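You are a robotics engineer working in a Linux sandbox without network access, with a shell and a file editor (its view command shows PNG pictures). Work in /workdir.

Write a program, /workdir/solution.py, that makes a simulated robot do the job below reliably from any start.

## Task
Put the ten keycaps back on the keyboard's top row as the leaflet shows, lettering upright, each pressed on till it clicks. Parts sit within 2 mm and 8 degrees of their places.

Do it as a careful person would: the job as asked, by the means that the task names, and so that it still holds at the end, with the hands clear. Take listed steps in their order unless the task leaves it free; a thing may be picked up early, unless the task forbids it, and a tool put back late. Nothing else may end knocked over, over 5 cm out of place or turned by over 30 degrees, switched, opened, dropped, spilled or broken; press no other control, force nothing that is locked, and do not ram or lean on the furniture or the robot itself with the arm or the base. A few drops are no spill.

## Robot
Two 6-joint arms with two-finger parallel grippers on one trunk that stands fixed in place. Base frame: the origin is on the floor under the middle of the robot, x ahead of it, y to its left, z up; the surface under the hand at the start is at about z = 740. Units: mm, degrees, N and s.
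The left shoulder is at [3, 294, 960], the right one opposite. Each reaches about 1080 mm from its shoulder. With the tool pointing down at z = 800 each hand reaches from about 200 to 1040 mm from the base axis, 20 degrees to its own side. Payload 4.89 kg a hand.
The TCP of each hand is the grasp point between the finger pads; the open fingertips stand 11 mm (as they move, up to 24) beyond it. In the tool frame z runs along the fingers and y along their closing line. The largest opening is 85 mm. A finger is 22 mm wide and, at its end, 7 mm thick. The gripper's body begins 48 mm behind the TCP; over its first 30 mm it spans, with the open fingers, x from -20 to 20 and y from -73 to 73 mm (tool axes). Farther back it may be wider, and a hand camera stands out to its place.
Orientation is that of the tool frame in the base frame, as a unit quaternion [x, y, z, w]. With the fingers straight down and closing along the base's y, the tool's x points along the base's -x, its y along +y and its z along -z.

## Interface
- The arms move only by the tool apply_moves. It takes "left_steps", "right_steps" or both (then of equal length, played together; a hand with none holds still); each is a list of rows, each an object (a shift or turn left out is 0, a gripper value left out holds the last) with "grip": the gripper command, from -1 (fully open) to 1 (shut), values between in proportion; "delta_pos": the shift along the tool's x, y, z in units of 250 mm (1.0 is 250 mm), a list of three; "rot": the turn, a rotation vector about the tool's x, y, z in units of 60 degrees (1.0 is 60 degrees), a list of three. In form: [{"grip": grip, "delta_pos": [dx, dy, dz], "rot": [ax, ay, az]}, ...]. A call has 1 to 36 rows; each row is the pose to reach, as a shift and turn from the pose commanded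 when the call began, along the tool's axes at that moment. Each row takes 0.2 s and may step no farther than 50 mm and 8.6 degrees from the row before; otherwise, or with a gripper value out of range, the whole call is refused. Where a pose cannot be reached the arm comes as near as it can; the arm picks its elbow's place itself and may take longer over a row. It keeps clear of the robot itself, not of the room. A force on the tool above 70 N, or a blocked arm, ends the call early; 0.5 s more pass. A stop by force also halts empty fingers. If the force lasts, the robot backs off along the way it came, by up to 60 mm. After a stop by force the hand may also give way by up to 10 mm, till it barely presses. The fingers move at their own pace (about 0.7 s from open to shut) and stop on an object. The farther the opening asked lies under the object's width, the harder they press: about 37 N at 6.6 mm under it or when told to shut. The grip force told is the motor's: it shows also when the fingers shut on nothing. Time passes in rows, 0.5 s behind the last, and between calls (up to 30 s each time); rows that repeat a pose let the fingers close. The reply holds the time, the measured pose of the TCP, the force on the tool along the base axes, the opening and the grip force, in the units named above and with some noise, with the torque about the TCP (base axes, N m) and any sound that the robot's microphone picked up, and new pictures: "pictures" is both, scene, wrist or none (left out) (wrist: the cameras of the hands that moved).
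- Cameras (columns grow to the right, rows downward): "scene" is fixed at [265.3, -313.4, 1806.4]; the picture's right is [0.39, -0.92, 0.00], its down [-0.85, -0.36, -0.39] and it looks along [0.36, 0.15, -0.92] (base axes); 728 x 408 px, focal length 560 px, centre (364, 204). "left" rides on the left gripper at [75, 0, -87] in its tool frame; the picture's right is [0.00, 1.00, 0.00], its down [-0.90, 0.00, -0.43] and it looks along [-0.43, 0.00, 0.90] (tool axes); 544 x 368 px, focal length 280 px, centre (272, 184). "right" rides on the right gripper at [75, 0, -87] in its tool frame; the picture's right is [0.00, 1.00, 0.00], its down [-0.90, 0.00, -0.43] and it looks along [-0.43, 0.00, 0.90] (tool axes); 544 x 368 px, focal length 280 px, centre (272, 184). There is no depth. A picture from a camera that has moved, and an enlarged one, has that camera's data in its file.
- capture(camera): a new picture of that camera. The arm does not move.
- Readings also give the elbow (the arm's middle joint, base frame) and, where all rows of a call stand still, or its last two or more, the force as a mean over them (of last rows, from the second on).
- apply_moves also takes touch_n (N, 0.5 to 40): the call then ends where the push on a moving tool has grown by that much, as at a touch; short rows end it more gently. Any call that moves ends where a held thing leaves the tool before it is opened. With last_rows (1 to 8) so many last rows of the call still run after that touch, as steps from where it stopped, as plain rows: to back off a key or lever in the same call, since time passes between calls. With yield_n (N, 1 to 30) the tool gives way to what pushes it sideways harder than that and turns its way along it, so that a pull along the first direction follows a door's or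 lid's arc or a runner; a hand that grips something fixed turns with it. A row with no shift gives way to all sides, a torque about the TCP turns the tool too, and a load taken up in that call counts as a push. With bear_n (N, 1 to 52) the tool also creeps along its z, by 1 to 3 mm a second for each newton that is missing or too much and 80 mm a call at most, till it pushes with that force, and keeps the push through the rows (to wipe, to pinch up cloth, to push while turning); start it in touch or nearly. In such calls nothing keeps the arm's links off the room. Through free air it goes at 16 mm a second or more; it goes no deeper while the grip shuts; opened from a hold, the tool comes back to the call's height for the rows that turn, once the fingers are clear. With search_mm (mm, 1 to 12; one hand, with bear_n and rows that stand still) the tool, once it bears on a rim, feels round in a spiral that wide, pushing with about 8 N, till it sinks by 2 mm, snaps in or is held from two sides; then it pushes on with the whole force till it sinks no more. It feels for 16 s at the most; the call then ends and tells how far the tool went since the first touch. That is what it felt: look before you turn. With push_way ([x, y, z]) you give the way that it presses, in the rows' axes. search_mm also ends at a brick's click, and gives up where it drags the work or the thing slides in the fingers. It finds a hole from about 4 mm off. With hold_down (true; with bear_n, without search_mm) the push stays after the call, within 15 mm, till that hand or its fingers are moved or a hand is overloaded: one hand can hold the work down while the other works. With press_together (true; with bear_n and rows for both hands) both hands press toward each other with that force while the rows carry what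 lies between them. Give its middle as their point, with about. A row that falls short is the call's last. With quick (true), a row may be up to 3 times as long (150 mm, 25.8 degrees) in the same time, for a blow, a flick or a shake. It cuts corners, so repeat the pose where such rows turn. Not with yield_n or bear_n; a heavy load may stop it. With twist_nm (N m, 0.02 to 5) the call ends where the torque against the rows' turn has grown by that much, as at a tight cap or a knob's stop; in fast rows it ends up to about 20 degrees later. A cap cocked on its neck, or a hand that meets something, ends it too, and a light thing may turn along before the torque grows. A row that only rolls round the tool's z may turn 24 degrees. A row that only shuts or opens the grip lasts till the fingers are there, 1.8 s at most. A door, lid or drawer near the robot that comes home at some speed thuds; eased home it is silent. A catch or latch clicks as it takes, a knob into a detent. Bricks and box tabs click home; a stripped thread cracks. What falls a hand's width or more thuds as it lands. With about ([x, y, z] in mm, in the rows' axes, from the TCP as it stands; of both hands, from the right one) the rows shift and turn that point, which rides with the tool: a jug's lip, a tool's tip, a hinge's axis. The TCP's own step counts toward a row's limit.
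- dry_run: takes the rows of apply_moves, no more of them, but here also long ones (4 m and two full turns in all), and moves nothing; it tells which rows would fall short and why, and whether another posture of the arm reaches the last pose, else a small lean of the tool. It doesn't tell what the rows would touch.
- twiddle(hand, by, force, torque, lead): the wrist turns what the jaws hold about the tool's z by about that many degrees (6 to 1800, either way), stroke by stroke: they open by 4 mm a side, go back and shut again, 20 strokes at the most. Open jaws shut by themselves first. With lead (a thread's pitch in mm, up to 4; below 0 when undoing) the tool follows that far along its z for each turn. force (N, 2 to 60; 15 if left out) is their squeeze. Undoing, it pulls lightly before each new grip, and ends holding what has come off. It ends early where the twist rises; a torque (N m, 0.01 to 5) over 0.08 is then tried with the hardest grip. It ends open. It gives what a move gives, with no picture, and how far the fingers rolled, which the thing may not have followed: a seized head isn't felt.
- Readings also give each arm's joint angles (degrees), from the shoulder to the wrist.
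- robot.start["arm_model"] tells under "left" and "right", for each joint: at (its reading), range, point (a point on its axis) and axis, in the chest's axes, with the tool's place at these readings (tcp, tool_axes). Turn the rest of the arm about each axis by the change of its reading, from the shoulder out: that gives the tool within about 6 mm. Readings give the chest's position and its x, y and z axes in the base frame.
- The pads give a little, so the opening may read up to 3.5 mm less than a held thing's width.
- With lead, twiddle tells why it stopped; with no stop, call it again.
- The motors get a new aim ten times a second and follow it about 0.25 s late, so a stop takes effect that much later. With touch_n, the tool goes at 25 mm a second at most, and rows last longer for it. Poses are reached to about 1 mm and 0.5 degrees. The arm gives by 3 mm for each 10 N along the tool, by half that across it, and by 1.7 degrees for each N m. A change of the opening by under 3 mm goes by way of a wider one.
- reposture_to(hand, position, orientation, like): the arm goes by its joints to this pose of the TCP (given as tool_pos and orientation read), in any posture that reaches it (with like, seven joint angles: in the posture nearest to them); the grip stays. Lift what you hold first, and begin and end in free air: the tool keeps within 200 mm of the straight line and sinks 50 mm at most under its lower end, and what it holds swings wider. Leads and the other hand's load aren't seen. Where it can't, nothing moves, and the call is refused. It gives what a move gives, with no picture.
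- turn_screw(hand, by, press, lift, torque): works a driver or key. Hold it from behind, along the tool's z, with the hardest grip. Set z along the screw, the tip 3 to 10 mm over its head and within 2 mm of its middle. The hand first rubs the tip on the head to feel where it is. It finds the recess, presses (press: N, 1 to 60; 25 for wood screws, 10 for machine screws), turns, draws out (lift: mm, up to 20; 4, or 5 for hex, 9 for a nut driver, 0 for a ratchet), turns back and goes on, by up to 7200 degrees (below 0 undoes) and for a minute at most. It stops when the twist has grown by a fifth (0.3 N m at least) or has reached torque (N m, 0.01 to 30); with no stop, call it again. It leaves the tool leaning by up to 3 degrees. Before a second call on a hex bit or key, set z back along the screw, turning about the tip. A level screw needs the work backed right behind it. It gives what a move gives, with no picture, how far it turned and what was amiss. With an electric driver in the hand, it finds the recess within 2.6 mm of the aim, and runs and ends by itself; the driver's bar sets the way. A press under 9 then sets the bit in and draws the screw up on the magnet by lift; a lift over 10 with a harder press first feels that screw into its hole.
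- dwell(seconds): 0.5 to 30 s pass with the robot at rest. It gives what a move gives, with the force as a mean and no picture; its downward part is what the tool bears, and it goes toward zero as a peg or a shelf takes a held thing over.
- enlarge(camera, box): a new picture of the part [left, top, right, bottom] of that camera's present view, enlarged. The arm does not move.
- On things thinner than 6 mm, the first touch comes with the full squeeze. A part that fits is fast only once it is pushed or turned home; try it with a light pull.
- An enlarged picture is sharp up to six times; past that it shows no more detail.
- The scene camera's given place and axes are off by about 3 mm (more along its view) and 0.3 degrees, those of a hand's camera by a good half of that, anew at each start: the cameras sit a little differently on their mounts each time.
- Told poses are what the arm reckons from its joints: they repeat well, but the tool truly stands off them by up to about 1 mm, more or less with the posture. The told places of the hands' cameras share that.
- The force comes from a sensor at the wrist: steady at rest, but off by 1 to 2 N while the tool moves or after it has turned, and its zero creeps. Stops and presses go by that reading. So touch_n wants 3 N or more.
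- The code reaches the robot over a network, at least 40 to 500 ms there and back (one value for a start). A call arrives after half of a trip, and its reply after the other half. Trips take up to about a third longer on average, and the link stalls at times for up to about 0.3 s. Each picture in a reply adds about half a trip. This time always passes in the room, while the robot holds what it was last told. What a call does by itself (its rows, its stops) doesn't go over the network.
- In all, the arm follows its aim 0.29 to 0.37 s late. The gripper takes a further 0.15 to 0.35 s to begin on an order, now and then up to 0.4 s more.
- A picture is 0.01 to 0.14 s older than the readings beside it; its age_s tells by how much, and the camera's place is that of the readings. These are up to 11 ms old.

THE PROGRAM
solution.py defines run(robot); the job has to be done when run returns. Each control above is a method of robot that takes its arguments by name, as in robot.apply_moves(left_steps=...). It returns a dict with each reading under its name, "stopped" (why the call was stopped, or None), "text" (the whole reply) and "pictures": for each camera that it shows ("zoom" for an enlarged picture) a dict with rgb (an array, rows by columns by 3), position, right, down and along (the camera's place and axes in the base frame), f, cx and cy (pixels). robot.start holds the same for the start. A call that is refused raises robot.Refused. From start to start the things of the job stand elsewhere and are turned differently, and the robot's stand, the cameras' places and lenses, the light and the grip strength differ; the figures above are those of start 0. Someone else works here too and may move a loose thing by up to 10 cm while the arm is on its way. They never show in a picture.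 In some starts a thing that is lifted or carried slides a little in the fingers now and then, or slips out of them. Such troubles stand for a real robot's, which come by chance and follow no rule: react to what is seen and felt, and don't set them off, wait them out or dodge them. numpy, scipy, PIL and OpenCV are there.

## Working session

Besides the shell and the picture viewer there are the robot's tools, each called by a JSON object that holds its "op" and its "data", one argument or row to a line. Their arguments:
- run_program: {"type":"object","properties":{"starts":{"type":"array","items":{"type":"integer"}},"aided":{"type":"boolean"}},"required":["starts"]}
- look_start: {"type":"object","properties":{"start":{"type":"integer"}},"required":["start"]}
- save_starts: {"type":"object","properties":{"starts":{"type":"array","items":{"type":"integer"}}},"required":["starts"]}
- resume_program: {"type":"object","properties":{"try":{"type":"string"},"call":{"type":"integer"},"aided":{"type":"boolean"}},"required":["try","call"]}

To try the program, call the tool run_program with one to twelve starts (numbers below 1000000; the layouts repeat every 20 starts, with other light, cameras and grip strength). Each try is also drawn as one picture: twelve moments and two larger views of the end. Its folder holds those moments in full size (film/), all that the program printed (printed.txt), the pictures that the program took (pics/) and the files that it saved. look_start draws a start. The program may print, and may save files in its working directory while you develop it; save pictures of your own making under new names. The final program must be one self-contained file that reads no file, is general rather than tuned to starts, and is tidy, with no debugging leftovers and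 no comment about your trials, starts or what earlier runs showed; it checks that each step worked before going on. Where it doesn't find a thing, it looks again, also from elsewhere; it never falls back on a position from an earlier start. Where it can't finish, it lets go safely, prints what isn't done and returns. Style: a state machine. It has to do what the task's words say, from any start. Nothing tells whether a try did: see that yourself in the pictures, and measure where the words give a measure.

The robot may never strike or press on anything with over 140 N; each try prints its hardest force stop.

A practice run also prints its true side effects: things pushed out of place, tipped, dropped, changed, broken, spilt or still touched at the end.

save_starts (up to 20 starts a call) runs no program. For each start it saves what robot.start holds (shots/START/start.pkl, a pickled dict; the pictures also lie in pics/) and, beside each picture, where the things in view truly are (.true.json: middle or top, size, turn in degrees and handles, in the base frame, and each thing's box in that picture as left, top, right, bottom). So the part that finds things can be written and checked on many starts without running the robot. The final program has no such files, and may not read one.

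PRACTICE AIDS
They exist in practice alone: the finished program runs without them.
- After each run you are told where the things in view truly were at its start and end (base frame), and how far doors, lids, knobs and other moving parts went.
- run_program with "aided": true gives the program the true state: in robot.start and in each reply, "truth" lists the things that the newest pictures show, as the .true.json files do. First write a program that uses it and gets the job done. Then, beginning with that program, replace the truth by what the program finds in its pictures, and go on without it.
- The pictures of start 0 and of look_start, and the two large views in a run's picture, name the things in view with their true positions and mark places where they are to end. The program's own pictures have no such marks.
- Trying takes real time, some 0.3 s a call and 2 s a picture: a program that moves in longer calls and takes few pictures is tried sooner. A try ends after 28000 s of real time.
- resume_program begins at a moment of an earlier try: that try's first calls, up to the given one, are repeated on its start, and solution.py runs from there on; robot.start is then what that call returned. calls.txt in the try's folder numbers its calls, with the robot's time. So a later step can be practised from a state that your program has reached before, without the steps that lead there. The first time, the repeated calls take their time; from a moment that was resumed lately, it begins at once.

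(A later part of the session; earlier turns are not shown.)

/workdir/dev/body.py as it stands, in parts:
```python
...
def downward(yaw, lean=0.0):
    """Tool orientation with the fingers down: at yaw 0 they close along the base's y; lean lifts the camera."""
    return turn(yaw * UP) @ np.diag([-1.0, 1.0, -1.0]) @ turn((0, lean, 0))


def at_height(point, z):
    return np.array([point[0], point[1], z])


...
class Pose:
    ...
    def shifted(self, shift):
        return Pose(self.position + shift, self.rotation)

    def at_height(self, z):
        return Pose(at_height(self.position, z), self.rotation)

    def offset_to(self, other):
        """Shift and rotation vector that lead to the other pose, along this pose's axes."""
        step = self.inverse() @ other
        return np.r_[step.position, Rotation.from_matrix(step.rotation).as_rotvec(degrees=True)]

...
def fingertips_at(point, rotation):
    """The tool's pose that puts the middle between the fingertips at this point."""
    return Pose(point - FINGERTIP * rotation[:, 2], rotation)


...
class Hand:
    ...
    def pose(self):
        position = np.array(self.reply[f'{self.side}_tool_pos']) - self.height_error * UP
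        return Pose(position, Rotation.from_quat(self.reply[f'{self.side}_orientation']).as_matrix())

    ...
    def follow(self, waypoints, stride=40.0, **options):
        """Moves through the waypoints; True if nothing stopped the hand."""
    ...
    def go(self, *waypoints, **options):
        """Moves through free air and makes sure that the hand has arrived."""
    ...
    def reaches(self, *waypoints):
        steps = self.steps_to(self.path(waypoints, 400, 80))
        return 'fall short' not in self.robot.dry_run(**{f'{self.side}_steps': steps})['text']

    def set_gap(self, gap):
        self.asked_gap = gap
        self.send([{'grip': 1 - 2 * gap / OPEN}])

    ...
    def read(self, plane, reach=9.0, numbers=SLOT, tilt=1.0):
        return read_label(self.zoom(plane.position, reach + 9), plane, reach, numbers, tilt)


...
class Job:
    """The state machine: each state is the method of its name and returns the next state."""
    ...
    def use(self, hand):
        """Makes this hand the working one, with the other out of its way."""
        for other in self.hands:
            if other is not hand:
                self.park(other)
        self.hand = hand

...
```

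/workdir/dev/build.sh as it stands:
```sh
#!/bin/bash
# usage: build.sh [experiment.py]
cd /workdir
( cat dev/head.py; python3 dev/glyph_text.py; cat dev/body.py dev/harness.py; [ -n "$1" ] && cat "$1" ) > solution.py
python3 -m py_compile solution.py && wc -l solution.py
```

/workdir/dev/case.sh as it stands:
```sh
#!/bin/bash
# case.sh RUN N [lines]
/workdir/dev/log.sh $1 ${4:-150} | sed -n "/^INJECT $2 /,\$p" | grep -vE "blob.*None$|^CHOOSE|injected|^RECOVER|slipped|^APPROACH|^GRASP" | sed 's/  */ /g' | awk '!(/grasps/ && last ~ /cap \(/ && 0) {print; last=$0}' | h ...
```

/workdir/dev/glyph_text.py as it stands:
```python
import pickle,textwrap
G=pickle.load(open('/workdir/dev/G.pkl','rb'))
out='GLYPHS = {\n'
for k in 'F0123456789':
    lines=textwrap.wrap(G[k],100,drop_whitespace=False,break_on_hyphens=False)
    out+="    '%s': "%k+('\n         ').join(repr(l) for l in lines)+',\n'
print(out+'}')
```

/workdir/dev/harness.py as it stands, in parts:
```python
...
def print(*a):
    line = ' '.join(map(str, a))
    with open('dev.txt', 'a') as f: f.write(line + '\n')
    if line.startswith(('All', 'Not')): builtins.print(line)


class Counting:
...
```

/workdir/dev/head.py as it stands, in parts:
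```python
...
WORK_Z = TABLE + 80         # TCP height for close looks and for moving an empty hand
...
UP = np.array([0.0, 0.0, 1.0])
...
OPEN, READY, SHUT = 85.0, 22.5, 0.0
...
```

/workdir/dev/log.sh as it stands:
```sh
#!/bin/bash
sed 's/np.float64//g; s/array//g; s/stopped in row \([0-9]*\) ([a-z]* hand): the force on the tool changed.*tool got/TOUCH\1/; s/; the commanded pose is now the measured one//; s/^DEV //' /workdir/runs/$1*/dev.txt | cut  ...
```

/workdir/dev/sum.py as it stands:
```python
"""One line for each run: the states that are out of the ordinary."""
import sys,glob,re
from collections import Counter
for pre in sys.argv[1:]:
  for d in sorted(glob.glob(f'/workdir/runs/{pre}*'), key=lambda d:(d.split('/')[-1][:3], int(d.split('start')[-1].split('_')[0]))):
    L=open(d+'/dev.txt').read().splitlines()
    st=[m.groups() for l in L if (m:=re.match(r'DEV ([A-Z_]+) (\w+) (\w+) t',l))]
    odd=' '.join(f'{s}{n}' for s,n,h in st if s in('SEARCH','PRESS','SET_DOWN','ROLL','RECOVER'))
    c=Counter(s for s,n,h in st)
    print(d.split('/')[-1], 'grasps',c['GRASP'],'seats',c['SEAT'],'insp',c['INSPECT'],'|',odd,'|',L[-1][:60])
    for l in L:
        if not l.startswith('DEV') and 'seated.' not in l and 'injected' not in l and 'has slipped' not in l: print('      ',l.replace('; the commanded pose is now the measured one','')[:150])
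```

```bash
cd /workdir; python3 dev/sum.py 026 | python3 -c "
import sys,re
for l in sys.stdin:
    w=l.rstrip().split(' '); o=[]; 
    import itertools
    print(' '.join(k+('*%d'%n if n>1 and k else '') for k,g in itertools.groupby(w) for n in [len(list(g))])[:900])" | uniq -c
```

```text
      1 026_start2 grasps 36 seats 9 insp 2 | RECOVER10 SEARCH10*12 RECOVER9 SEARCH9 SET_DOWN9 ROLL9*3 RECOVER8 SEARCH8 SET_DOWN8 ROLL8*2 RECOVER7 SEARCH7 SET_DOWN7 RECOVER6 SEARCH6 RECOVER5 SEARCH5 SET_DOWN5 RECOVER5 SEARCH5 RECOVER3 SEARCH3 RECOVER2 SEARCH2 SET_DOWN2 RECOVER2 SEARCH2 SET_DOWN2 RECOVER2 SEARCH2 SET_DOWN2 ROLL2*2 RECOVER1 SEARCH1 SET_DOWN1 ROLL1*2 SEARCH10*10 | Not done: F10 not seated.
      1  INJECT 10 lane [199.  -7.] -> ([198.0, -10.0, -3.0], 'z', 767.0, 'tilt', 77, 'yaw', -146.0)
      1  INJECT 9 lane [131. -13.] -> ([144.0, -14.0, -7.0], 'z', 763.0, 'tilt', 94, 'yaw', 103.0)
      1  INJECT 8 end [-62. -98.] -> ([-101.0, -104.0, -18.0], 'z', 752.0, 'tilt', 153, 'yaw', -90.0)
      1  INJECT 7 front [ 135. -144.] -> ([138.0, -142.0, -25.0], 'z', 745.0, 'tilt', 0, 'yaw', 80.0)
      1  INJECT 6 keys [ 13. -76.] -> ([23.0, -79.0, 5.0], 'z', 775.0, 'tilt', 0, 'yaw', -103.0)
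      1  INJECT 5 lane [68.  3.] -> ([73.0, 4.0, -6.0], 'z', 764.0, 'tilt', 40, 'yaw', 81.0)
      1  CARRY was interrupted: stopped in row 20 (right hand): the held thing left the tool
      1  INJECT 3 keys [169. -54.] -> ([169.0, -55.0, 5.0], 'z', 775.0, 'tilt', 0, 'yaw', 92.0)
      1  INJECT 2 back [110.  33.] -> ([104.0, 34.0, -25.0], 'z', 745.0, 'tilt', 0, 'yaw', 89.0)
      1  SET_DOWN was interrupted: stopped in row 7 (right hand): the held thing left the tool
      1  SET_DOWN was interrupted: stopped in row 12 (right hand): the held thing left the tool
      1  CARRY was interrupted: stopped in row 14 (left hand): the held thing left the tool
      1 026_start6 grasps 32 seats 10 insp 1 | RECOVER10 SEARCH10 SET_DOWN10 ROLL10*3 RECOVER9 SEARCH9 SET_DOWN9 ROLL9*2 RECOVER7 SEARCH7 SET_DOWN7 ROLL7*3 RECOVER6 SEARCH6 SET_DOWN6 ROLL6*2 RECOVER5 SEARCH5 SET_DOWN5 RECOVER2 SEARCH2 RECOVER1 SEARCH1 | All ten keycaps are seated.
      1  INJECT 10 tray [306. -99.] -> ([316.0, -79.0, -17.0], 'z', 753.0, 'tilt', 94, 'yaw', -55.0)
      1  INJECT 9 slot [178.  3.] -> ([177.0, 87.0, -25.0], 'z', 745.0, 'tilt', 180, 'yaw', 151.0)
      1  INJECT 7 keys [ 38. -39.] -> ([37.0, -14.0, -7.0], 'z', 763.0, 'tilt', 94, 'yaw', -89.0)
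      1  INJECT 6 front [ 133. -130.] -> ([121.0, -162.0, -25.0], 'z', 745.0, 'tilt', 180, 'yaw', -102.0)
      1  INJECT 5 front [ 140. -139.] -> ([163.0, -145.0, -25.0], 'z', 745.0, 'tilt', 0, 'yaw', -21.0)
      1  INJECT 2 caps [  76. -230.] -> ([131.0, -210.0, -25.0], 'z', 745.0, 'tilt', 0, 'yaw', 109.0)
      1  INJECT 1 back [136.  24.] -> ([126.0, 52.0, -25.0], 'z', 745.0, 'tilt', 0, 'yaw', 7.0)
      1 026_start8 grasps 40 seats 9 insp 2 | RECOVER10 SEARCH10 SET_DOWN10 ROLL10*2 RECOVER9 SEARCH9*10 RECOVER8 SEARCH8*8 RECOVER6 SEARCH6 SET_DOWN6 ROLL6*2 SEARCH6 SET_DOWN6 ROLL6*2 RECOVER4 SEARCH4 SET_DOWN4 SET_DOWN2 RECOVER2 SEARCH2 SEARCH8*6 | Not done: F8 not seated.
      1  INJECT 10 back [85. 19.] -> ([78.0, 47.0, -25.0], 'z', 745.0, 'tilt', 180, 'yaw', -41.0)
      1  INJECT 9 back [205.  28.] -> ([194.0, 50.0, -20.0], 'z', 750.0, 'tilt', 50, 'yaw', -31.0)
      1  INJECT 8 end [260. -90.] -> ([261.0, -66.0, -25.0], 'z', 745.0, 'tilt', 180, 'yaw', 173.0)
      1  F8 was not found.
      1  INJECT 6 back [198.  30.] -> ([231.0, 40.0, -25.0], 'z', 745.0, 'tilt', 180, 'yaw', -95.0)
      1  INJECT 4 caps [  86. -199.] -> ([84.0, -211.0, -20.0], 'z', 750.0, 'tilt', 43, 'yaw', -135.0)
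      1  INJECT 2 keys [ 167. -107.] -> ([175.0, -110.0, 5.0], 'z', 775.0, 'tilt', 0, 'yaw', 78.0)
      1  F8 was not found.
      1 026_start12 grasps 40 seats 10 insp 2 | RECOVER10 SEARCH10 SET_DOWN10 ROLL10*2 RECOVER9 SEARCH9 SET_DOWN9 SEARCH9 SET_DOWN9 ROLL9*2 RECOVER8 SEARCH8 SET_DOWN8 ROLL8 RECOVER7 SEARCH7 SET_DOWN7 ROLL7*2 RECOVER6 SEARCH6 SET_DOWN6 ROLL6*2 RECOVER5 SEARCH5 SET_DOWN5 ROLL5*2 SET_DOWN3 RECOVER3 SEARCH3 SET_DOWN3 SEARCH3*8 RECOVER2 SEARCH2 SEARCH3 ROLL3*2 PRESS3 | All ten keycaps are seated.
      1  INJECT 10 lane [141. -13.] -> ([108.0, 131.0, -25.0], 'z', 745.0, 'tilt', 180, 'yaw', 86.0)
      1  INJECT 9 caps [ 196. -227.] -> ([189.0, -259.0, -25.0], 'z', 745.0, 'tilt', 180, 'yaw', 33.0)
      1  INJECT 8 lane [109. -21.] -> ([128.0, -16.0, -7.0], 'z', 763.0, 'tilt', 94, 'yaw', 89.0)
      1  INJECT 7 end [-55. -97.] -> ([-69.0, -96.0, -25.0], 'z', 745.0, 'tilt', 180, 'yaw', 86.0)
      1  INJECT 6 back [128.  25.] -> ([118.0, 48.0, -25.0], 'z', 745.0, 'tilt', 180, 'yaw', 93.0)
      1  INJECT 5 lane [-36. -11.] -> ([-33.0, -52.0, 5.0], 'z', 775.0, 'tilt', 180, 'yaw', -100.0)
      1  INJECT 3 lane [ 16. -24.] -> ([22.0, -10.0, -7.0], 'z', 763.0, 'tilt', 123, 'yaw', 176.0)
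      1  F3 is out of reach.
      1  F3 was not found.
      1  INJECT 2 lane [224.  -1.] -> ([228.0, -2.0, 5.0], 'z', 775.0, 'tilt', 0, 'yaw', -84.0)
      1 026_start15 grasps 30 seats 10 insp 1 | RECOVER10 SEARCH10 SET_DOWN10 ROLL10*2 SET_DOWN9 RECOVER9 SEARCH9 SET_DOWN9 ROLL9 SEARCH7 RECOVER6 SEARCH6 PRESS6 RECOVER5 SEARCH5 SET_DOWN5 ROLL5*3 SET_DOWN3 RECOVER3 SEARCH3 SET_DOWN3 ROLL3*3 RECOVER2 SEARCH2 SET_DOWN2 | All ten keycaps are seated.
      1  INJECT 10 lane [-34. -19.] -> ([-49.0, 50.0, -25.0], 'z', 745.0, 'tilt', 180, 'yaw', -46.0)
      1  INJECT 9 keys [176. -48.] -> ([167.0, -87.0, 9.0], 'z', 779.0, 'tilt', 94, 'yaw', 93.0)
      1  INJECT 6 back [52. 35.] -> ([58.0, 35.0, -25.0], 'z', 745.0, 'tilt', 0, 'yaw', -25.0)
      1  INJECT 5 end [255.  1.] -> ([260.0, 12.0, -22.0], 'z', 748.0, 'tilt', 97, 'yaw', -171.0)
      1  INJECT 3 caps [ 256. -243.] -> ([252.0, -206.0, -22.0], 'z', 748.0, 'tilt', 97, 'yaw', -93.0)
      1  INJECT 2 end [-72. -99.] -> ([-74.0, -95.0, -25.0], 'z', 745.0, 'tilt', 0, 'yaw', 84.0)
      1 026_start18 grasps 26 seats 4 insp 0 | RECOVER10 SEARCH10 SET_DOWN10 ROLL10*3 RECOVER9 SEARCH9 SET_DOWN9 ROLL9*2 RECOVER8 SEARCH8 SET_DOWN8 ROLL8*2 RECOVER7 SEARCH7 SET_DOWN7 ROLL7 RECOVER6 SEARCH6 SET_DOWN6 SEARCH6*8 SET_DOWN5 SEARCH5 ROLL5 RECOVER5*26 | Not done: F1, F2, F3, F4, F5, F6 not seated.
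      1  INJECT 10 caps [ 183. -217.] -> ([154.0, -217.0, -22.0], 'z', 748.0, 'tilt', 97, 'yaw', -75.0)
      1  INJECT 9 caps [ 178. -231.] -> ([190.0, -259.0, -25.0], 'z', 745.0, 'tilt', 180, 'yaw', 173.0)
      1  INJECT 8 back [90. 22.] -> ([72.0, 32.0, -25.0], 'z', 745.0, 'tilt', 180, 'yaw', -51.0)
      1  INJECT 7 lane [46. -4.] -> ([61.0, -13.0, -7.0], 'z', 763.0, 'tilt', 94, 'yaw', -87.0)
      1  INJECT 6 end [-72. -35.] -> ([-66.0, -31.0, -21.0], 'z', 749.0, 'tilt', 94, 'yaw', -137.0)
      2  F6 is out of reach.
      1  F6 was not found.
      1  F5 is out of reach.
      1  GRASP was interrupted: the arm fell short
     25  RECOVER was interrupted: the arm fell short
```

```bash
cd /workdir && dev/log.sh 026_start18 190 | sed -n '/^INJECT 6/,$p' | grep -vE "blob|^CHOOSE" | sed 's/  */ /g' | awk 'NR<22 || /5 /' | head -75
```

```text
INJECT 6 end [-72. -35.] -> ([-66.0, -31.0, -21.0], 'z', 749.0, 'tilt', 94, 'yaw', -137.0)
CARRY was interrupted: injected
RECOVER 6 left t None call 549
F6 has slipped out of the fingers.
 truth ([-66.0, -31.0, -21.0], 'z', 749.0, 'tilt', 94, 'yaw', -137.0)
SEARCH 6 left t None call 553
 truth ([-66.0, -31.0, -21.0], 'z', 749.0, 'tilt', 94, 'yaw', -137.0)
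 grasps [(44, 0, 21.5), (-90, 0, 22.4), (-90, 0, 23.0), (-46, 0, 25.0), (-90, 0, 26.4), (-90, 0, 29.0)]
APPROACH 6 left t None call 570
 cap (None, ([599.3, 97.7, 758. ]), 44.0, 0.0, 1.0, 10.0, ([-1.2, 0.8, 0. , 0. , 0. , 0. ]))
 grasps [(44, 0, 21.5), (-90, 0, 22.4), (-90, 0, 23.0), (-46, 0, 25.0), (-90, 0, 26.4), (-90, 0, 29.0)]
GRASP 6 left t None call 573
 depth 3.1 tip [603. 101.6 754.9] 44 0 [0.3, -0.3, 0.3]
 gap 0.8 12.2 [0.0, 0.7, 6.0]
 truth ([-66.0, -31.0, -21.0], 'z', 749.0, 'tilt', 94, 'yaw', -137.0)
 grasps [(-90, 0, 22.4), (-90, 0, 23.0), (-46, 0, 25.0), (44, 0, 25.5), (-90, 0, 26.4), (-90, 0, 29.0)]
APPROACH 6 left t None call 582
 cap (None, ([600.7, 98. , 758. ]), 44.0, 0.0, 1.0, 10.0, ([ 1.2, -0.8, 0. , 0. , 0. , 0. ]))
 grasps [(-90, 0, 22.4), (-90, 0, 23.0), (-46, 0, 25.0), (44, 0, 25.5), (-90, 0, 26.4), (-90, 0, 29.0)]
GRASP 6 left t None call 585
 depth 16.2 tip [600.4 102.9 741.8] -90 0 [-0.3, 0.5, 1.2]
APPROACH 5 right t None call 1805
GRASP 5 right t None call 1808
 depth 8.0 tip [ 758.7 -241.5 741.7] 68 0 [0.4, 0.1, 0.7]
SET_DOWN 5 right t 2260.4 call 1813
 right 2273.0 [429.5 -64.7 783.7] [0.2, -0.2, 1.0] 17.2 TOUCH4 None
APPROACH 5 right t None call 1820
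F5 is out of reach.
SEARCH 5 left t None call 1824
APPROACH 5 left t None call 1838
GRASP 5 left t None call 1841
ROLL 5 left t 2319.6 call 1848
 left 2329.2 [428.9 -46.5 766. ] [0.7, -0.7, 0.4] 17.6 TOUCH12 None
APPROACH 5 left t None call 1855
GRASP 5 left t None call 1858
RECOVER 5 left t 2344.8 call 1862
RECOVER 5 left t 2348.3 call 1865
RECOVER 5 left t 2351.7 call 1868
RECOVER 5 left t 2355.1 call 1871
RECOVER 5 left t 2358.5 call 1874
RECOVER 5 left t 2361.9 call 1877
RECOVER 5 left t 2365.2 call 1880
RECOVER 5 left t 2368.6 call 1883
RECOVER 5 left t 2372.0 call 1886
RECOVER 5 left t 2375.4 call 1889
RECOVER 5 left t 2378.9 call 1892
RECOVER 5 left t 2382.3 call 1895
RECOVER 5 left t 2385.6 call 1898
RECOVER 5 left t 2389.1 call 1901
RECOVER 5 left t 2392.7 call 1904
RECOVER 5 left t 2396.3 call 1907
RECOVER 5 left t 2399.8 call 1910
RECOVER 5 left t 2403.1 call 1913
RECOVER 5 left t 2406.6 call 1916
RECOVER 5 left t 2410.0 call 1919
RECOVER 5 left t 2413.4 call 1922
RECOVER 5 left t 2416.8 call 1925
RECOVER 5 left t 2420.3 call 1928
RECOVER 5 left t 2423.7 call 1931
RECOVER 5 left t 2427.1 call 1934
RECOVER 5 left t 2430.5 call 1937
FINISH 5 left t 2430.5 call 1937
```

```bash
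cd /workdir && dev/log.sh 026_start12 190 | sed -n '/^INJECT 3/,$p' | grep -vE "blob|^CHOOSE" | sed 's/  */ /g' | head -24; dev/log.sh 026_start18 | grep -E "^(left|right) \["; tail -40 runs/026_start18/calls.txt | cut -c1-250 | head -8
```

```text
INJECT 3 lane [ 16. -24.] -> ([22.0, -10.0, -7.0], 'z', 763.0, 'tilt', 123, 'yaw', 176.0)
SET_DOWN was interrupted: injected
RECOVER 3 right t None call 829
F3 has slipped out of the fingers.
 truth ([22.0, -10.0, -7.0], 'z', 763.0, 'tilt', 123, 'yaw', 176.0)
SEARCH 3 right t None call 833
 truth ([22.0, -10.0, -7.0], 'z', 763.0, 'tilt', 123, 'yaw', 176.0)
 grasps [(2, 0, 19.0), (2, 0, 20.0), (2, 0, 20.6), (-88, 0, 21.3), (0, 0, 21.3), (90, 0, 21.6)]
APPROACH 3 left t None call 929
 cap (None, ([675.1, -38.5, 772. ]), 84.0, 0.0, 0.783, 10.0, ([ 7.9, -1.5, 0. , 0. , 0. , -8. ]))
 grasps [(-6, 0, 11.5), (-6, 30, 12.4), (-6, 30, 12.8), (-6, 30, 13.1), (0, 30, 13.4), (0, 30, 14.0)]
GRASP 3 left t None call 932
 left 1421.2 [674.7 -39.6 789.7] [-0.4, -0.3, -0.2] 25.7 TOUCH21 None
 depth 5.4 tip [675.1 -39.5 766.7] -6 0 [-0.5, -0.1, -0.8]
 gap 18.1 23.8 [-0.9, -0.3, -0.4]
SET_DOWN 3 left t 1425.6 call 939
 skim [53, 53, 53, 53, 53, 53, 53, 53, 53, 53, 53, 53, 45, 37, 32, 32, 32]
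 left 1437.4 [ 479.6 -112.9 777.1] [-0.3, 0.3, 0.6] 18.1 TOUCH3 None
 truth ([22.0, -10.0, -7.0], 'z', 763.0, 'tilt', 123, 'yaw', 176.0)
 grasps [(90, 32, 11.8)]
F3 is out of reach.
 truth ([22.0, -10.0, -7.0], 'z', 763.0, 'tilt', 123, 'yaw', 176.0)
SEARCH 3 left t None call 946
 truth ([99.0, -202.0, -25.0], 'z', 745.0, 'tilt', 180, 'yaw', 92.0)
right [1, 2, 3, 4, 5, 6, 7, 8, 9, 10] [631.34  30.94 770.  ] -89.73
left [1, 2, 3, 4, 5, 6, 7, 8, 9, 10] [631.7   31.22 770.  ] -89.87
1900 2388.0 s apply_moves
1901 2389.1 s apply_moves
1902 2390.2 s apply_moves
1903 2391.6 s apply_moves
1904 2392.7 s apply_moves
1905 2393.8 s apply_moves
1906 2394.9 s apply_moves
1907 2396.3 s apply_moves
```

```bash
cd /workdir && dev/log.sh 026_start18 190 | sed -n '/^SEARCH 5/,$p' | head -24; cat > dev/reach.py <<'EOF'

def run(robot):
    job = Job(Counting(robot))
    left, right = job.hands
    for hand, other in ((left, right),):
        job.use(hand)
        hand.set_gap(READY)
        hand.go(Pose(np.array([450, 100, 900.]), downward(0)))
        for yaw, lean in [(90, -32), (90, 0), (90, 50), (-90, -32), (-90, 0), (0, 0), (0, -32), (-20, -32), (170, -32), (135, 0), (-135, 0)]:
            print('yaw', yaw, 'lean', lean)
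            for x in (300, 350, 400, 450, 500, 550, 600):
                line = ''
                for y in range(200, -251, -50):
                    p = fingertips_at(np.array([x, y, 745.]), downward(yaw, lean))
                    line += '#' if hand.reaches(Pose(np.array([450, 100, 900.]), downward(yaw / 2)), p.at_height(WORK_Z), p) else '.'
                print(x, line)
        for y in (0, -30, -50, -70):
            p = fingertips_at(np.array([429, y, 775.]), downward(90, -32))
            hand.follow([Pose(np.array([429, y, 850.]), downward(90)), p.at_height(WORK_Z), p])
            print(y, p.offset_to(hand.pose).round(1), hand.reply['text'][:700])
            hand.follow([hand.pose.shifted(10 * UP)], 5.0)
            print(y, p.offset_to(hand.pose).round(1), hand.reply['text'][:700])
EOF
dev/build.sh dev/reach.py
```

```text
SEARCH 5 left t None call 1824
  blob [430. -64. 750.] (None, ([424.7, -64.8, 758. ]), 48, 1.0, 10.0)
  blob [425. -65. 750.] (None, ([424.7, -64.5, 758. ]), 48, 1.0, 10.0)
  blob [437. -39. 750.] (None, ([437.4, -37.3, 758. ]), 124, 1.0, 18.0)
  blob [ 413. -155.  750.] None
  blob [ 522. -146.  775.] None
  blob [ 520. -168.  775.] None
  blob [ 520. -196.  775.] None
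  blob [ 529. -323.  750.] None
  blob [447. 217. 750.] None
CHOOSE 5 right t None call 1836
  truth ([69.0, -194.0, -25.0], 'z', 745.0, 'tilt', 180, 'yaw', -56.0)
  grasps [(34, 32, 11.8)]
APPROACH 5 left t None call 1838
  cap (None, ([436.6, -37.5, 758. ]), 124.0, 0.0, 1.0, 18.0, ([0.4, 0.8, 0. , 0. , 0. , 0. ]))
  grasps [(34, 32, 11.8)]
GRASP 5 left t None call 1841
   left 2314.6 [426.6 -45.2 772.7] [0.6, -0.2, -0.1] 26.0 TOUCH18 None
  depth 10.4 tip [437.4 -38.2 753.5] 34 32 [0.6, -0.5, -0.3]
  gap 17.6 25.8 [0.8, -0.4, 0.6]
ROLL 5 left t 2319.6 call 1848
   left 2329.2 [428.9 -46.5 766. ] [0.7, -0.7, 0.4] 17.6 TOUCH12 None
  rolled [428.9 -65.  750.4] 17.6
CHOOSE 5 left t 2335.6 call 1854
1280 solution.py
```

{"op": "run_program", "data": {
  "starts": [18],
  "aided": true
}}

```text
start 18: the program ran to its end; ended at 250 s after 781 calls; force stops 0; side effects: none; picture: runs/027_start18/film.png
truly, at the start (base frame, mm): function one keycap middle [448.0, 216.0, 745.0], turned 109.0 degrees; function two keycap middle [414.0, -154.0, 745.0], turned 93.0 degrees; function three keycap middle [528.0, -322.0, 749.0], turned 145.0 degrees; function four keycap middle [699.0, -179.0, 745.0], turned 43.0 degrees; function five keycap middle [761.0, -238.0, 745.0], turned -22.0 degrees; function six keycap middle [757.0, 319.0, 745.0], turned -1.0 degrees; function seven keycap middle [688.0, 45.0, 745.0], turned -171.0 degrees; function eight keycap middle [537.0, -493.0, 745.0], turned 138.0 degrees; function nine keycap middle [701.0, -45.0, 745.0], turned 151.0 degrees; function ten keycap middle [632.0, 179.0, 749.0], turned -17.0 degrees; grey keycap tray middle [565.0, -330.0, 744.0], turned -91.0 degrees; black keycap tray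 middle [578.0, 199.0, 744.0], turned -85.0 degrees; latte mug middle [890.0, -475.0, 807.0], turned -60.0 degrees; calculator middle [870.0, 355.0, 750.0], turned -78.0 degrees; leaflet middle [846.0, 20.0, 873.0], turned -93.0 degrees; metal keyboard middle [580.0, -65.0, 755.0], turned -90.0 degrees
truly, at the end (base frame, mm): function one keycap middle [448.0, 216.0, 745.0], turned 109.0 degrees; function two keycap middle [414.0, -154.0, 745.0], turned 93.0 degrees; function three keycap middle [528.0, -322.0, 749.0], turned 145.0 degrees; function four keycap middle [699.0, -179.0, 745.0], turned 43.0 degrees; function five keycap middle [761.0, -238.0, 745.0], turned -22.0 degrees; function six keycap middle [757.0, 319.0, 745.0], turned -1.0 degrees; function seven keycap middle [688.0, 45.0, 745.0], turned -171.0 degrees; function eight keycap middle [537.0, -493.0, 745.0], turned 138.0 degrees; function nine keycap middle [701.0, -45.0, 745.0], turned 151.0 degrees; function ten keycap middle [632.0, 179.0, 749.0], turned -17.0 degrees; metal keyboard middle [580.0, -65.0, 755.0], turned -90.0 degrees; grey keycap tray middle [565.0, -330.0, 744.0], turned -91.0 degrees; black keycap tray middle [578.0, 199.0, 744.0], turned -85.0 degrees; leaflet middle [846.0, 20.0, 873.0], turned -93.0 degrees
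```

```bash
cd /workdir && grep -n "^yaw" runs/027_start18/dev.txt | head -0; python3 - <<'EOF'
L=open('/workdir/runs/027_start18/dev.txt').read().splitlines()
blocks=[L[i:i+8] for i,l in enumerate(L) if l.startswith('yaw')]
for k in range(0,len(blocks),6):
    for rows in zip(*blocks[k:k+6]): print('   '.join(r.ljust(19) for r in rows))
i=max(i for i,l in enumerate(L) if l.startswith('yaw'))+8
print('\n'.join(l[:260] for l in L[i:] if not l.startswith(('right_','chest')) and ('joint' in l or 'row' in l or l[0] in '-0' or 'elbow' in l)))
EOF
dev/log.sh 026_start18 190 | sed -n '/^SEARCH 5/,$p' | sed -n 24,36p
```

```text
yaw 90 lean -32       yaw 90 lean 0         yaw 90 lean 50        yaw -90 lean -32      yaw -90 lean 0        yaw 0 lean 0       
300 ########..        300 ##########        300 ...#######        300 ..########        300 ##########        300 ##########     
350 ########..        350 ##########        350 ##########        350 ##########        350 ##########        350 ##########     
400 ######....        400 #########.        400 ##########        400 ##########        400 #########.        400 #########.     
450 ######....        450 #########.        450 ##########        450 ##########        450 #########.        450 #########.     
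500 #######...        500 ##########        500 ##########        500 ##########        500 ##########        500 ##########     
550 ########..        550 ##########        550 ##########        550 ##########        550 ##########        550 ##########     
600 ########..        600 ##########        600 ##########        600 ##########        600 ##########        600 ##########     
yaw 0 lean -32        yaw -20 lean -32      yaw 170 lean -32      yaw 135 lean 0        yaw -135 lean 0    
300 ..........        300 ..#######.        300 ..........        300 ####......        300 ##########     
350 .#########        350 .#########        350 ..........        350 #####.....        350 ##########     
400 ##########        400 ##########        400 ..........        400 ######....        400 #########.     
450 ##########        450 ##########        450 ..........        450 #######...        450 #########.     
500 ##########        500 ##########        500 ..........        500 ########..        500 ##########     
550 #########.        550 ##########        550 ..........        550 ########..        550 ##########     
600 #########.        600 ##########        600 ..........        600 #########.        600 ##########     
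0 [-0.1  0.3 -0.1 -0.1  0.1 -0.1] time_s: 233.7
left_joint angles: [45.1, 38.5, 0.0, 91.3, 106.1, 111.9, 139.8]
left_elbow: [241.9, 227.1, 1292.1]
left joints allow a turn about the tool's z of: [310.0, -30.0]
0 [-5.3  0.2 -8.4  0.1  0.2 -0. ] time_s: 235.2
left_joint angles: [45.1, 37.7, 0.0, 91.0, 105.0, 111.8, 139.8]
left_elbow: [237.9, 231.1, 1296.1]
left joints allow a turn about the tool's z of: [310.0, -30.0]
-30 [-0.4 -0.1  0.  -0.1 -0.1 -0.2] time_s: 238.5
left_joint angles: [46.9, 41.3, 0.0, 85.8, 102.5, 111.3, 141.8]
left_elbow: [247.1, 209.9, 1279.0]
left joints allow a turn about the tool's z of: [310.0, -30.0]
-30 [-5.3 -0.3 -8.3 -0.1 -0.1 -0.2] time_s: 240.1
left_joint angles: [46.9, 40.6, 0.0, 85.5, 101.4, 111.3, 141.8]
left_elbow: [244.0, 213.0, 1283.0]
left joints allow a turn about the tool's z of: [310.0, -30.0]
-50 [ 0.1  0.8  0.2  0.1  0.1 -0. ] time_s: 243.4
left_joint angles: [48.1, 43.1, 0.0, 82.3, 100.6, 110.8, 142.7]
left_elbow: [249.0, 198.9, 1270.0]
left joints allow a turn about the tool's z of: [310.0, -30.0]
-50 [-5.1  0.2 -8.7  0.2 -0.   0. ] time_s: 245.2
left_joint angles: [48.1, 42.3, 0.0, 82.0, 99.5, 110.8, 142.7]
left_elbow: [245.9, 202.1, 1273.9]
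left joints allow a turn about the tool's z of: [310.0, -30.0]
-70 [-14.9   0.  -22.6   0.    2.7   0.1] time_s: 248.3
left_joint angles: [48.5, 41.8, 0.0, 79.6, 98.5, 108.9, 142.3]
left_elbow: [241.9, 203.0, 1276.8]
left hand out of reach, approached as far as the arm can: row 11 (row 11: the arm would meet the other arm; short by 27.0 mm and 3.0 degrees)
-70 [-20.4  -0.1 -30.9  -0.2   2.7   0. ] time_s: 250.0
left_joint angles: [48.5, 41.1, 0.0, 79.3, 97.4, 108.8, 142.3]
left_elbow: [239.8, 205.9, 1280.0]
left joints allow a turn about the tool's z of: [310.0, -30.0]
CHOOSE 5 left t 2335.6 call 1854
  truth ([69.0, -194.0, -25.0], 'z', 745.0, 'tilt', 180, 'yaw', -56.0)
  grasps [(90, 32, 11.8)]
APPROACH 5 left t None call 1855
  cap (None, ([428.5, -72.2, 758. ]), -0.0, 0.0, 0.999, 13.0, ([-0.4, -7.2,  0. ,  0. ,  0. ,  0. ]))
  grasps [(90, 32, 11.8)]
GRASP 5 left t None call 1858
GRASP was interrupted: the arm fell short
RECOVER 5 left t 2344.8 call 1862
RECOVER was interrupted: the arm fell short
RECOVER 5 left t 2348.3 call 1865
RECOVER was interrupted: the arm fell short
RECOVER 5 left t 2351.7 call 1868
```

```bash
cd /workdir && dev/case.sh 026_start8 9 60 | grep -v "truth" ; echo; dev/case.sh 026_start8 8 45 | grep -v truth
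```

```text
INJECT 9 back [205. 28.] -> ([194.0, 50.0, -20.0], 'z', 750.0, 'tilt', 50, 'yaw', -31.0)
SEARCH 9 left t None call 229
 blob [811. -74. 750.] (9, ([833.6, -66.7, 752.2]), -45, 0.993, 18.0)
 grasps [(57, 0, 11.3), (57, 0, 11.9), (90, 0, 13.3), (90, 0, 14.3), (90, 0, 14.9), (57, 0, 15.6)]
 cap (None, ([836.3, -61.7, 758. ]), 148.0, 0.0, 0.959, 20.5, ([ 1.3, 1.4, 7.9, -25.6, 51.5, -164. ]))
 grasps [(90, 0, 11.0), (90, 0, 12.0), (90, 0, 12.6), (58, 0, 12.7), (58, 0, 13.7), (58, 0, 14.1)]
 cap (3, ([836.9, -48.1, 749.3]), 37.3, 7.0, 0.962, 18.0, ([ 6.6, -11.9, -8.7, 4.2, 7.1, -110.7]))
SEARCH 9 right t None call 240
 blob [811. -74. 750.] (9, ([833.2, -66.6, 752.6]), -45, 0.994, 18.0)
 grasps [(57, 0, 11.0), (57, 0, 12.1), (90, 0, 13.2), (90, 0, 14.2), (57, 0, 14.5), (90, 0, 14.8)]
 cap (None, ([835.7, -61.8, 758. ]), 148.0, 0.0, 0.956, 20.5, ([ 1.2, 1.5, 7.4, -26.4, 51.4, -163.6]))
 grasps [(58, 0, 11.8), (-90, 0, 11.9), (90, 0, 12.5), (58, 0, 12.8), (58, 0, 13.3), (-122, 0, 13.5)]
 cap (3, ([836.8, -48.6, 749.4]), 37.3, 6.9, 0.96, 18.0, ([ 6.1, -11.8, -8.6, 4.4, 6.9, -110.7]))
SEARCH 9 right t None call 250
 blob [811. -74. 750.] (9, ([833.3, -66.3, 752.3]), -45, 0.994, 18.0)
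 grasps [(57, 0, 11.0), (57, 0, 12.0), (90, 0, 13.2), (90, 0, 14.2), (90, 0, 14.8), (57, 0, 14.9)]
 cap (None, ([835.5, -62. , 758. ]), 148.0, 0.0, 0.958, 20.5, ([ 1.3, 0.8, 7.4, -26.1, 51.8, -163.7]))
 grasps [(58, 0, 11.9), (-90, 0, 12.0), (90, 0, 12.6), (58, 0, 12.9), (58, 0, 13.4), (-122, 0, 13.6)]
 cap (3, ([836.9, -48.3, 749.3]), 37.4, 7.3, 0.96, 18.0, ([ 6.1, -12.4, -8.7, 4.1, 7.6, -110.6]))
SEARCH 9 right t None call 260
 blob [811. -74. 750.] (9, ([833.3, -66.4, 752.2]), -46, 0.994, 18.0)
 grasps [(57, 0, 11.1), (57, 0, 12.2), (90, 0, 13.2), (90, 0, 14.2), (90, 0, 14.8), (57, 0, 15.0)]
 cap (None, ([836.3, -61.6, 758. ]), 148.0, 0.0, 0.957, 20.5, ([ 1.7, 1.5, 7.8, -26.6, 51.5, -163.5]))
 grasps [(58, 0, 11.8), (-90, 0, 11.9), (90, 0, 12.5), (58, 0, 12.8), (58, 0, 13.3), (-122, 0, 13.5)]
 cap (3, ([836.9, -48.5, 749.1]), 37.3, 7.1, 0.962, 18.0, ([ 6.5, -11.4, -8.9, 4. , 7.3, -110.7]))
SEARCH 9 right t None call 270
 blob [811. -74. 750.] (9, ([833.4, -66.5, 752.4]), -45, 0.994, 18.0)
 grasps [(57, 0, 10.8), (57, 0, 11.9), (90, 0, 13.2), (90, 0, 14.2), (57, 0, 14.4), (90, 0, 14.8)]
 cap (None, ([835.9, -61.7, 758. ]), 148.0, 0.0, 0.963, 20.5, ([ 1.3, 1.3, 7.6, -25.5, 51.7, -163.9]))
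 grasps [(58, 0, 11.6), (90, 0, 11.9), (90, 0, 12.5), (58, 0, 12.6), (58, 0, 13.1), (-122, 0, 13.3)]
 cap (3, ([837. , -48.3, 749.3]), 37.4, 7.2, 0.962, 18.0, ([ 6.2, -12. , -8.7, 4.1, 7.3, -110.6]))
SEARCH 9 right t None call 280
 blob [811. -74. 750.] (9, ([833.3, -66.6, 752.5]), -45, 0.994, 18.0)
 grasps [(57, 0, 11.4), (57, 0, 12.0), (90, 0, 13.2), (90, 0, 14.2), (57, 0, 14.6), (-90, 0, 14.8)]
 cap (None, ([836.3, -61.7, 758. ]), 148.0, 0.0, 0.959, 20.5, ([ 1.6, 1.8, 7.6, -26.1, 51.6, -163.8]))
 grasps [(58, 0, 11.8), (-90, 0, 11.9), (90, 0, 12.5), (58, 0, 12.8), (58, 0, 13.3), (-122, 0, 13.5)]
 cap (3, ([836.8, -48.5, 749.1]), 37.4, 7.2, 0.961, 18.0, ([ 6.6, -11.5, -8.9, 4. , 7.4, -110.7]))
SEARCH 9 right t None call 290
 blob [811. -74. 750.] (9, ([833.4, -66.6, 752.6]), -45, 0.994, 18.0)
 grasps [(57, 0, 11.4), (57, 0, 12.0), (90, 0, 13.2), (90, 0, 14.2), (57, 0, 14.4), (90, 0, 14.8)]

INJECT 8 end [260. -90.] -> ([261.0, -66.0, -25.0], 'z', 745.0, 'tilt', 180, 'yaw', 173.0)
SEARCH 8 right t None call 348
 blob [ 720. -128. 750.] (None, ([ 719.6, -129.2, 758. ]), 172, 1.0, 18.0)
 grasps [(82, 0, 13.1), (82, 0, 13.7), (90, 0, 16.4), (90, 0, 16.5), (82, 0, 18.7), (82, 0, 19.7)]
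 cap (None, ([ 718.8, -129.5, 758. ]), 172.0, 0.0, 1.0, 18.0, ([0.8, 0.4, 0. , 0. , 0. , 0. ]))
 grasps [(82, 0, 13.1), (82, 0, 13.7), (90, 0, 16.4), (90, 0, 16.5), (82, 0, 17.6), (82, 0, 19.7)]
 right 663.3 [ 718.4 -134.2 772.8] [0.2, 0.0, 0.6] 25.8 TOUCH16 None
 depth 8.2 tip [ 718.4 -134.1 749.8] 82 0 [-0.2, 0.2, -0.3]
 gap 1.9 0.1 [0.2, -0.3, 0.2]
 grasps [(82, 0, 17.1), (82, 0, 17.7), (90, 0, 20.4), (90, 0, 20.5), (82, 0, 21.6), (82, 0, 23.7)]
 cap (None, ([ 730.7, -131.7, 758. ]), 164.0, 0.0, 1.0, 18.0, ([-12.1, 0.5, 0. , 0. , 0. , -8. ]))
 grasps [(74, 0, 17.0), (74, 0, 17.6), (90, 0, 20.7), (90, 0, 21.2), (90, 0, 21.8), (74, 0, 22.6)]
 right 686.9 [ 729.4 -136.2 773. ] [0.6, 0.3, 0.4] 25.8 TOUCH17 None
 depth 8.1 tip [ 729.2 -136.2 749.9] 74 0 [0.3, 0.1, -0.4]
 gap 1.9 0.5 [0.0, 0.4, -0.3]
 grasps [(90, 0, 20.7), (74, 0, 21.0), (90, 0, 21.2), (74, 0, 21.6), (90, 0, 21.8), (-16, 0, 23.3)]
 cap (None, ([ 730.2, -132. , 758. ]), 76.0, 0.0, 1.0, 18.0, ([ 0.4, 0.4, 0. , 0. , 0. , -88. ]))
 grasps [(90, 0, 20.4), (90, 0, 20.9), (76, 0, 21.1), (90, 0, 21.5), (76, 0, 21.7), (-14, 0, 23.2)]
 right 709.8 [ 730.3 -131.2 772.6] [0.0, 0.0, 0.7] 30.0 TOUCH19 None
 depth 8.5 tip [ 729.9 -131.3 749.5] 90 0 [0.1, -0.2, -0.2]
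 gap 1.5 0.0 [-0.1, -0.1, 1.2]
 grasps [(76, 0, 21.1), (76, 0, 21.7), (-14, 0, 23.2), (90, 0, 24.4), (-14, 0, 24.8), (-90, 0, 24.9)]
 cap (None, ([ 731.9, -131.6, 758. ]), 76.0, 0.0, 1.0, 18.0, ([ 0.8, -1.6, 0. , 0. , 0. , 0. ]))
 grasps [(76, 0, 21.1), (76, 0, 21.7), (-14, 0, 23.2), (90, 0, 24.4), (-14, 0, 24.8), (-90, 0, 24.9)]
 right 732.4 [ 730.5 -136.1 772.9] [-0.2, 0.2, 0.6] 25.5 TOUCH18 None
 depth 8.3 tip [ 730.8 -136.2 749.7] 76 0 [-0.2, 0.2, -0.4]
 gap 2.7 0.0 [-0.4, -0.3, -0.3]
SEARCH 8 right t 740.6 call 410
 blob [ 738. -132. 750.] (None, ([ 737. , -132.3, 758. ]), 76, 1.0, 18.0)
 blob [ 737. -130. 750.] (None, ([ 737. , -132.8, 758. ]), 76, 1.0, 18.0)
 blob [ 739. -130. 750.] (None, ([ 736.5, -132.7, 758. ]), 164, 1.0, 18.0)
 blob [ 672. -107. 750.] (None, ([ 684. , -117.5, 772. ]), 28, 0.504, 10.0)
 blob [ 738. -131. 750.] (None, ([ 737.6, -130.9, 758. ]), 76, 1.0, 18.0)
 grasps [(90, 0, 12.0), (90, 0, 12.6), (-62, 0, 19.2), (-62, 0, 20.2), (118, 0, 20.4), (-62, 0, 20.8)]
 cap None
SEARCH 8 right t None call 471
 blob [ 739. -132. 750.] (None, ([ 736.8, -132.5, 758. ]), 76, 1.0, 18.0)
```

```bash
cd /workdir && dev/case.sh 026_start2 10 70 | uniq
```

```text
INJECT 10 lane [199. -7.] -> ([198.0, -10.0, -3.0], 'z', 767.0, 'tilt', 77, 'yaw', -146.0)
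 truth ([198.0, -10.0, -3.0], 'z', 767.0, 'tilt', 77, 'yaw', -146.0)
SEARCH 10 left t None call 121
 blob [ 666. -217. 775.] (None, ([ 671.4, -219.8, 772. ]), 12, 0.73, 10.0)
 truth ([198.0, -10.0, -3.0], 'z', 767.0, 'tilt', 77, 'yaw', -146.0)
 grasps [(-78, 0, 19.3), (-78, 0, 20.3), (102, 0, 20.3), (-78, 0, 20.9), (102, 0, 20.9), (12, 0, 21.0)]
 cap None
 truth ([198.0, -10.0, -3.0], 'z', 767.0, 'tilt', 77, 'yaw', -146.0)
SEARCH 10 right t None call 165
 blob [ 667. -217. 775.] (None, ([ 671.4, -220.4, 772. ]), 12, 0.741, 10.0)
 blob [ 667. -211. 775.] (10, ([ 669.5, -213.9, 768. ]), -131, 0.987, 18.0)
 truth ([198.0, -10.0, -3.0], 'z', 767.0, 'tilt', 77, 'yaw', -146.0)
 grasps [(-38, 0, 17.4), (-38, 0, 18.4), (-131, 0, 18.5), (-38, 0, 19.0), (-131, 0, 19.1), (-131, 0, 19.5)]
 cap (None, ([ 675.4, -220.8, 772. ]), 88.0, 0.0, 0.6, 20.5, ([ 2.3, 7.3, 6.3, -3.1, 26.7, -140.2]))
 truth ([198.0, -10.0, -3.0], 'z', 767.0, 'tilt', 77, 'yaw', -146.0)
 grasps [(-2, 0, 19.0), (-2, 0, 20.0), (-2, 0, 20.6), (88, 0, 21.3), (0, 0, 21.3), (-90, 0, 21.6)]
 cap None
 truth ([198.0, -10.0, -3.0], 'z', 767.0, 'tilt', 77, 'yaw', -146.0)
SEARCH 10 right t None call 216
 blob [ 667. -216. 775.] (None, ([ 671.3, -219.8, 772. ]), 12, 0.726, 10.0)
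 blob [ 727. -325. 750.] (None, ([ 726.9, -325.8, 758. ]), 36, 0.948, 20.5)
 truth ([198.0, -10.0, -3.0], 'z', 767.0, 'tilt', 77, 'yaw', -146.0)
 grasps [(-54, 0, 9.3), (-54, 0, 10.3), (126, 0, 10.6), (-54, 0, 10.9), (126, 0, 11.2), (36, 0, 11.3)]
 cap (8, ([ 729.8, -327.5, 749.4]), -53.2, 1.3, 0.997, 18.0, ([ 1.4, -3.1, -8.6, -1.4, -0.2, -89.2]))
 truth ([198.0, -10.0, -3.0], 'z', 767.0, 'tilt', 77, 'yaw', -146.0)
SEARCH 10 right t None call 259
 blob [ 667. -217. 775.] (None, ([ 671.4, -220.2, 772. ]), 12, 0.745, 10.0)
 blob [ 683. -218. 775.] (10, ([ 669.8, -213.5, 768.2]), -130, 0.987, 18.0)
 truth ([198.0, -10.0, -3.0], 'z', 767.0, 'tilt', 77, 'yaw', -146.0)
 grasps [(-38, 0, 16.9), (-38, 0, 17.9), (-130, 0, 18.2), (-38, 0, 18.5), (-130, 0, 18.8), (-38, 30, 19.1)]
 cap (None, ([ 675.3, -221.2, 772. ]), 88.0, 0.0, 0.606, 20.5, ([ 3.2, 7.6, 6.1, -2.3, 26. , -141.1]))
 truth ([198.0, -10.0, -3.0], 'z', 767.0, 'tilt', 77, 'yaw', -146.0)
 grasps [(-2, 0, 19.0), (-2, 0, 20.0), (-2, 0, 20.6), (88, 0, 21.3), (0, 0, 21.3), (-90, 0, 21.6)]
 cap None
 truth ([198.0, -10.0, -3.0], 'z', 767.0, 'tilt', 77, 'yaw', -146.0)
SEARCH 10 right t None call 310
 blob [ 667. -217. 775.] (None, ([ 671.6, -219.9, 772. ]), 12, 0.731, 10.0)
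 blob [ 683. -222. 775.] (10, ([ 669.7, -213.3, 768.7]), -130, 0.987, 18.0)
 truth ([198.0, -10.0, -3.0], 'z', 767.0, 'tilt', 77, 'yaw', -146.0)
 grasps [(-38, 0, 16.2), (-38, 0, 17.2), (-130, 0, 17.8), (-38, 0, 17.8), (-130, 0, 18.4), (50, 0, 18.5)]
 cap (None, ([ 674.6, -220.3, 772. ]), 88.0, 0.0, 0.602, 20.5, ([ 2.9, 6.8, 5.4, -1.7, 26.3, -141.1]))
 truth ([198.0, -10.0, -3.0], 'z', 767.0, 'tilt', 77, 'yaw', -146.0)
 grasps [(-2, 0, 19.0), (-2, 0, 20.0), (-2, 0, 20.6), (88, 0, 21.3), (0, 0, 21.3), (90, 0, 21.6)]
 cap None
 truth ([198.0, -10.0, -3.0], 'z', 767.0, 'tilt', 77, 'yaw', -146.0)
SEARCH 10 right t None call 361
 blob [664. 14. 775.] (None, ([666.6, 21.7, 772. ]), 116, 0.515, 10.0)
 truth ([198.0, -10.0, -3.0], 'z', 767.0, 'tilt', 77, 'yaw', -146.0)
 grasps [(26, 0, 19.1), (26, 0, 20.1), (26, 0, 20.7), (26, 30, 20.9), (26, 30, 21.3), (-64, 0, 22.2)]
 cap None
 truth ([198.0, -10.0, -3.0], 'z', 767.0, 'tilt', 77, 'yaw', -146.0)
SEARCH 10 left t None call 381
 blob [ 668. -216. 775.] (None, ([ 671.2, -220.5, 772. ]), 12, 0.747, 10.0)
 blob [ 683. -223. 775.] (10, ([ 669.5, -213.3, 768.4]), -131, 0.988, 18.0)
 truth ([198.0, -10.0, -3.0], 'z', 767.0, 'tilt', 77, 'yaw', -146.0)
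 grasps [(-38, 0, 16.7), (-38, 0, 17.7), (-131, 0, 18.0), (-38, 0, 18.3), (-131, 0, 18.6), (-38, 30, 18.9)]
 cap (None, ([ 674.7, -220.7, 772. ]), 88.0, 0.0, 0.597, 20.5, ([ 3. , 7.2, 5.8, -2.4, 26.2, -140.9]))
 truth ([198.0, -10.0, -3.0], 'z', 767.0, 'tilt', 77, 'yaw', -146.0)
 grasps [(-2, 0, 19.0), (-2, 0, 20.0), (-2, 0, 20.6), (88, 0, 21.3), (0, 0, 21.3), (90, 0, 21.6)]
 cap None
 truth ([198.0, -10.0, -3.0], 'z', 767.0, 'tilt', 77, 'yaw', -146.0)
SEARCH 10 right t None call 434
 blob [ 667. -217. 775.] (None, ([ 671.1, -220.2, 772. ]), 12, 0.735, 10.0)
 blob [ 683. -217. 775.] (10, ([ 669.9, -213.1, 769. ]), -131, 0.987, 18.0)
 truth ([198.0, -10.0, -3.0], 'z', 767.0, 'tilt', 77, 'yaw', -146.0)
 grasps [(-38, 0, 16.0), (-38, 0, 17.0), (-131, 0, 17.5), (-38, 0, 17.6), (-131, 0, 18.1), (-38, 30, 18.2)]
 cap (None, ([ 675., -221., 772.]), 88.0, 0.0, 0.612, 20.5, ([ 3.5, 7.6, 5.2, -2.1, 26.6, -140.8]))
 truth ([198.0, -10.0, -3.0], 'z', 767.0, 'tilt', 77, 'yaw', -146.0)
 grasps [(-2, 0, 19.0), (-2, 0, 20.0), (-2, 0, 20.6), (88, 0, 21.3), (0, 0, 21.3), (90, 0, 21.6)]
 cap None
```

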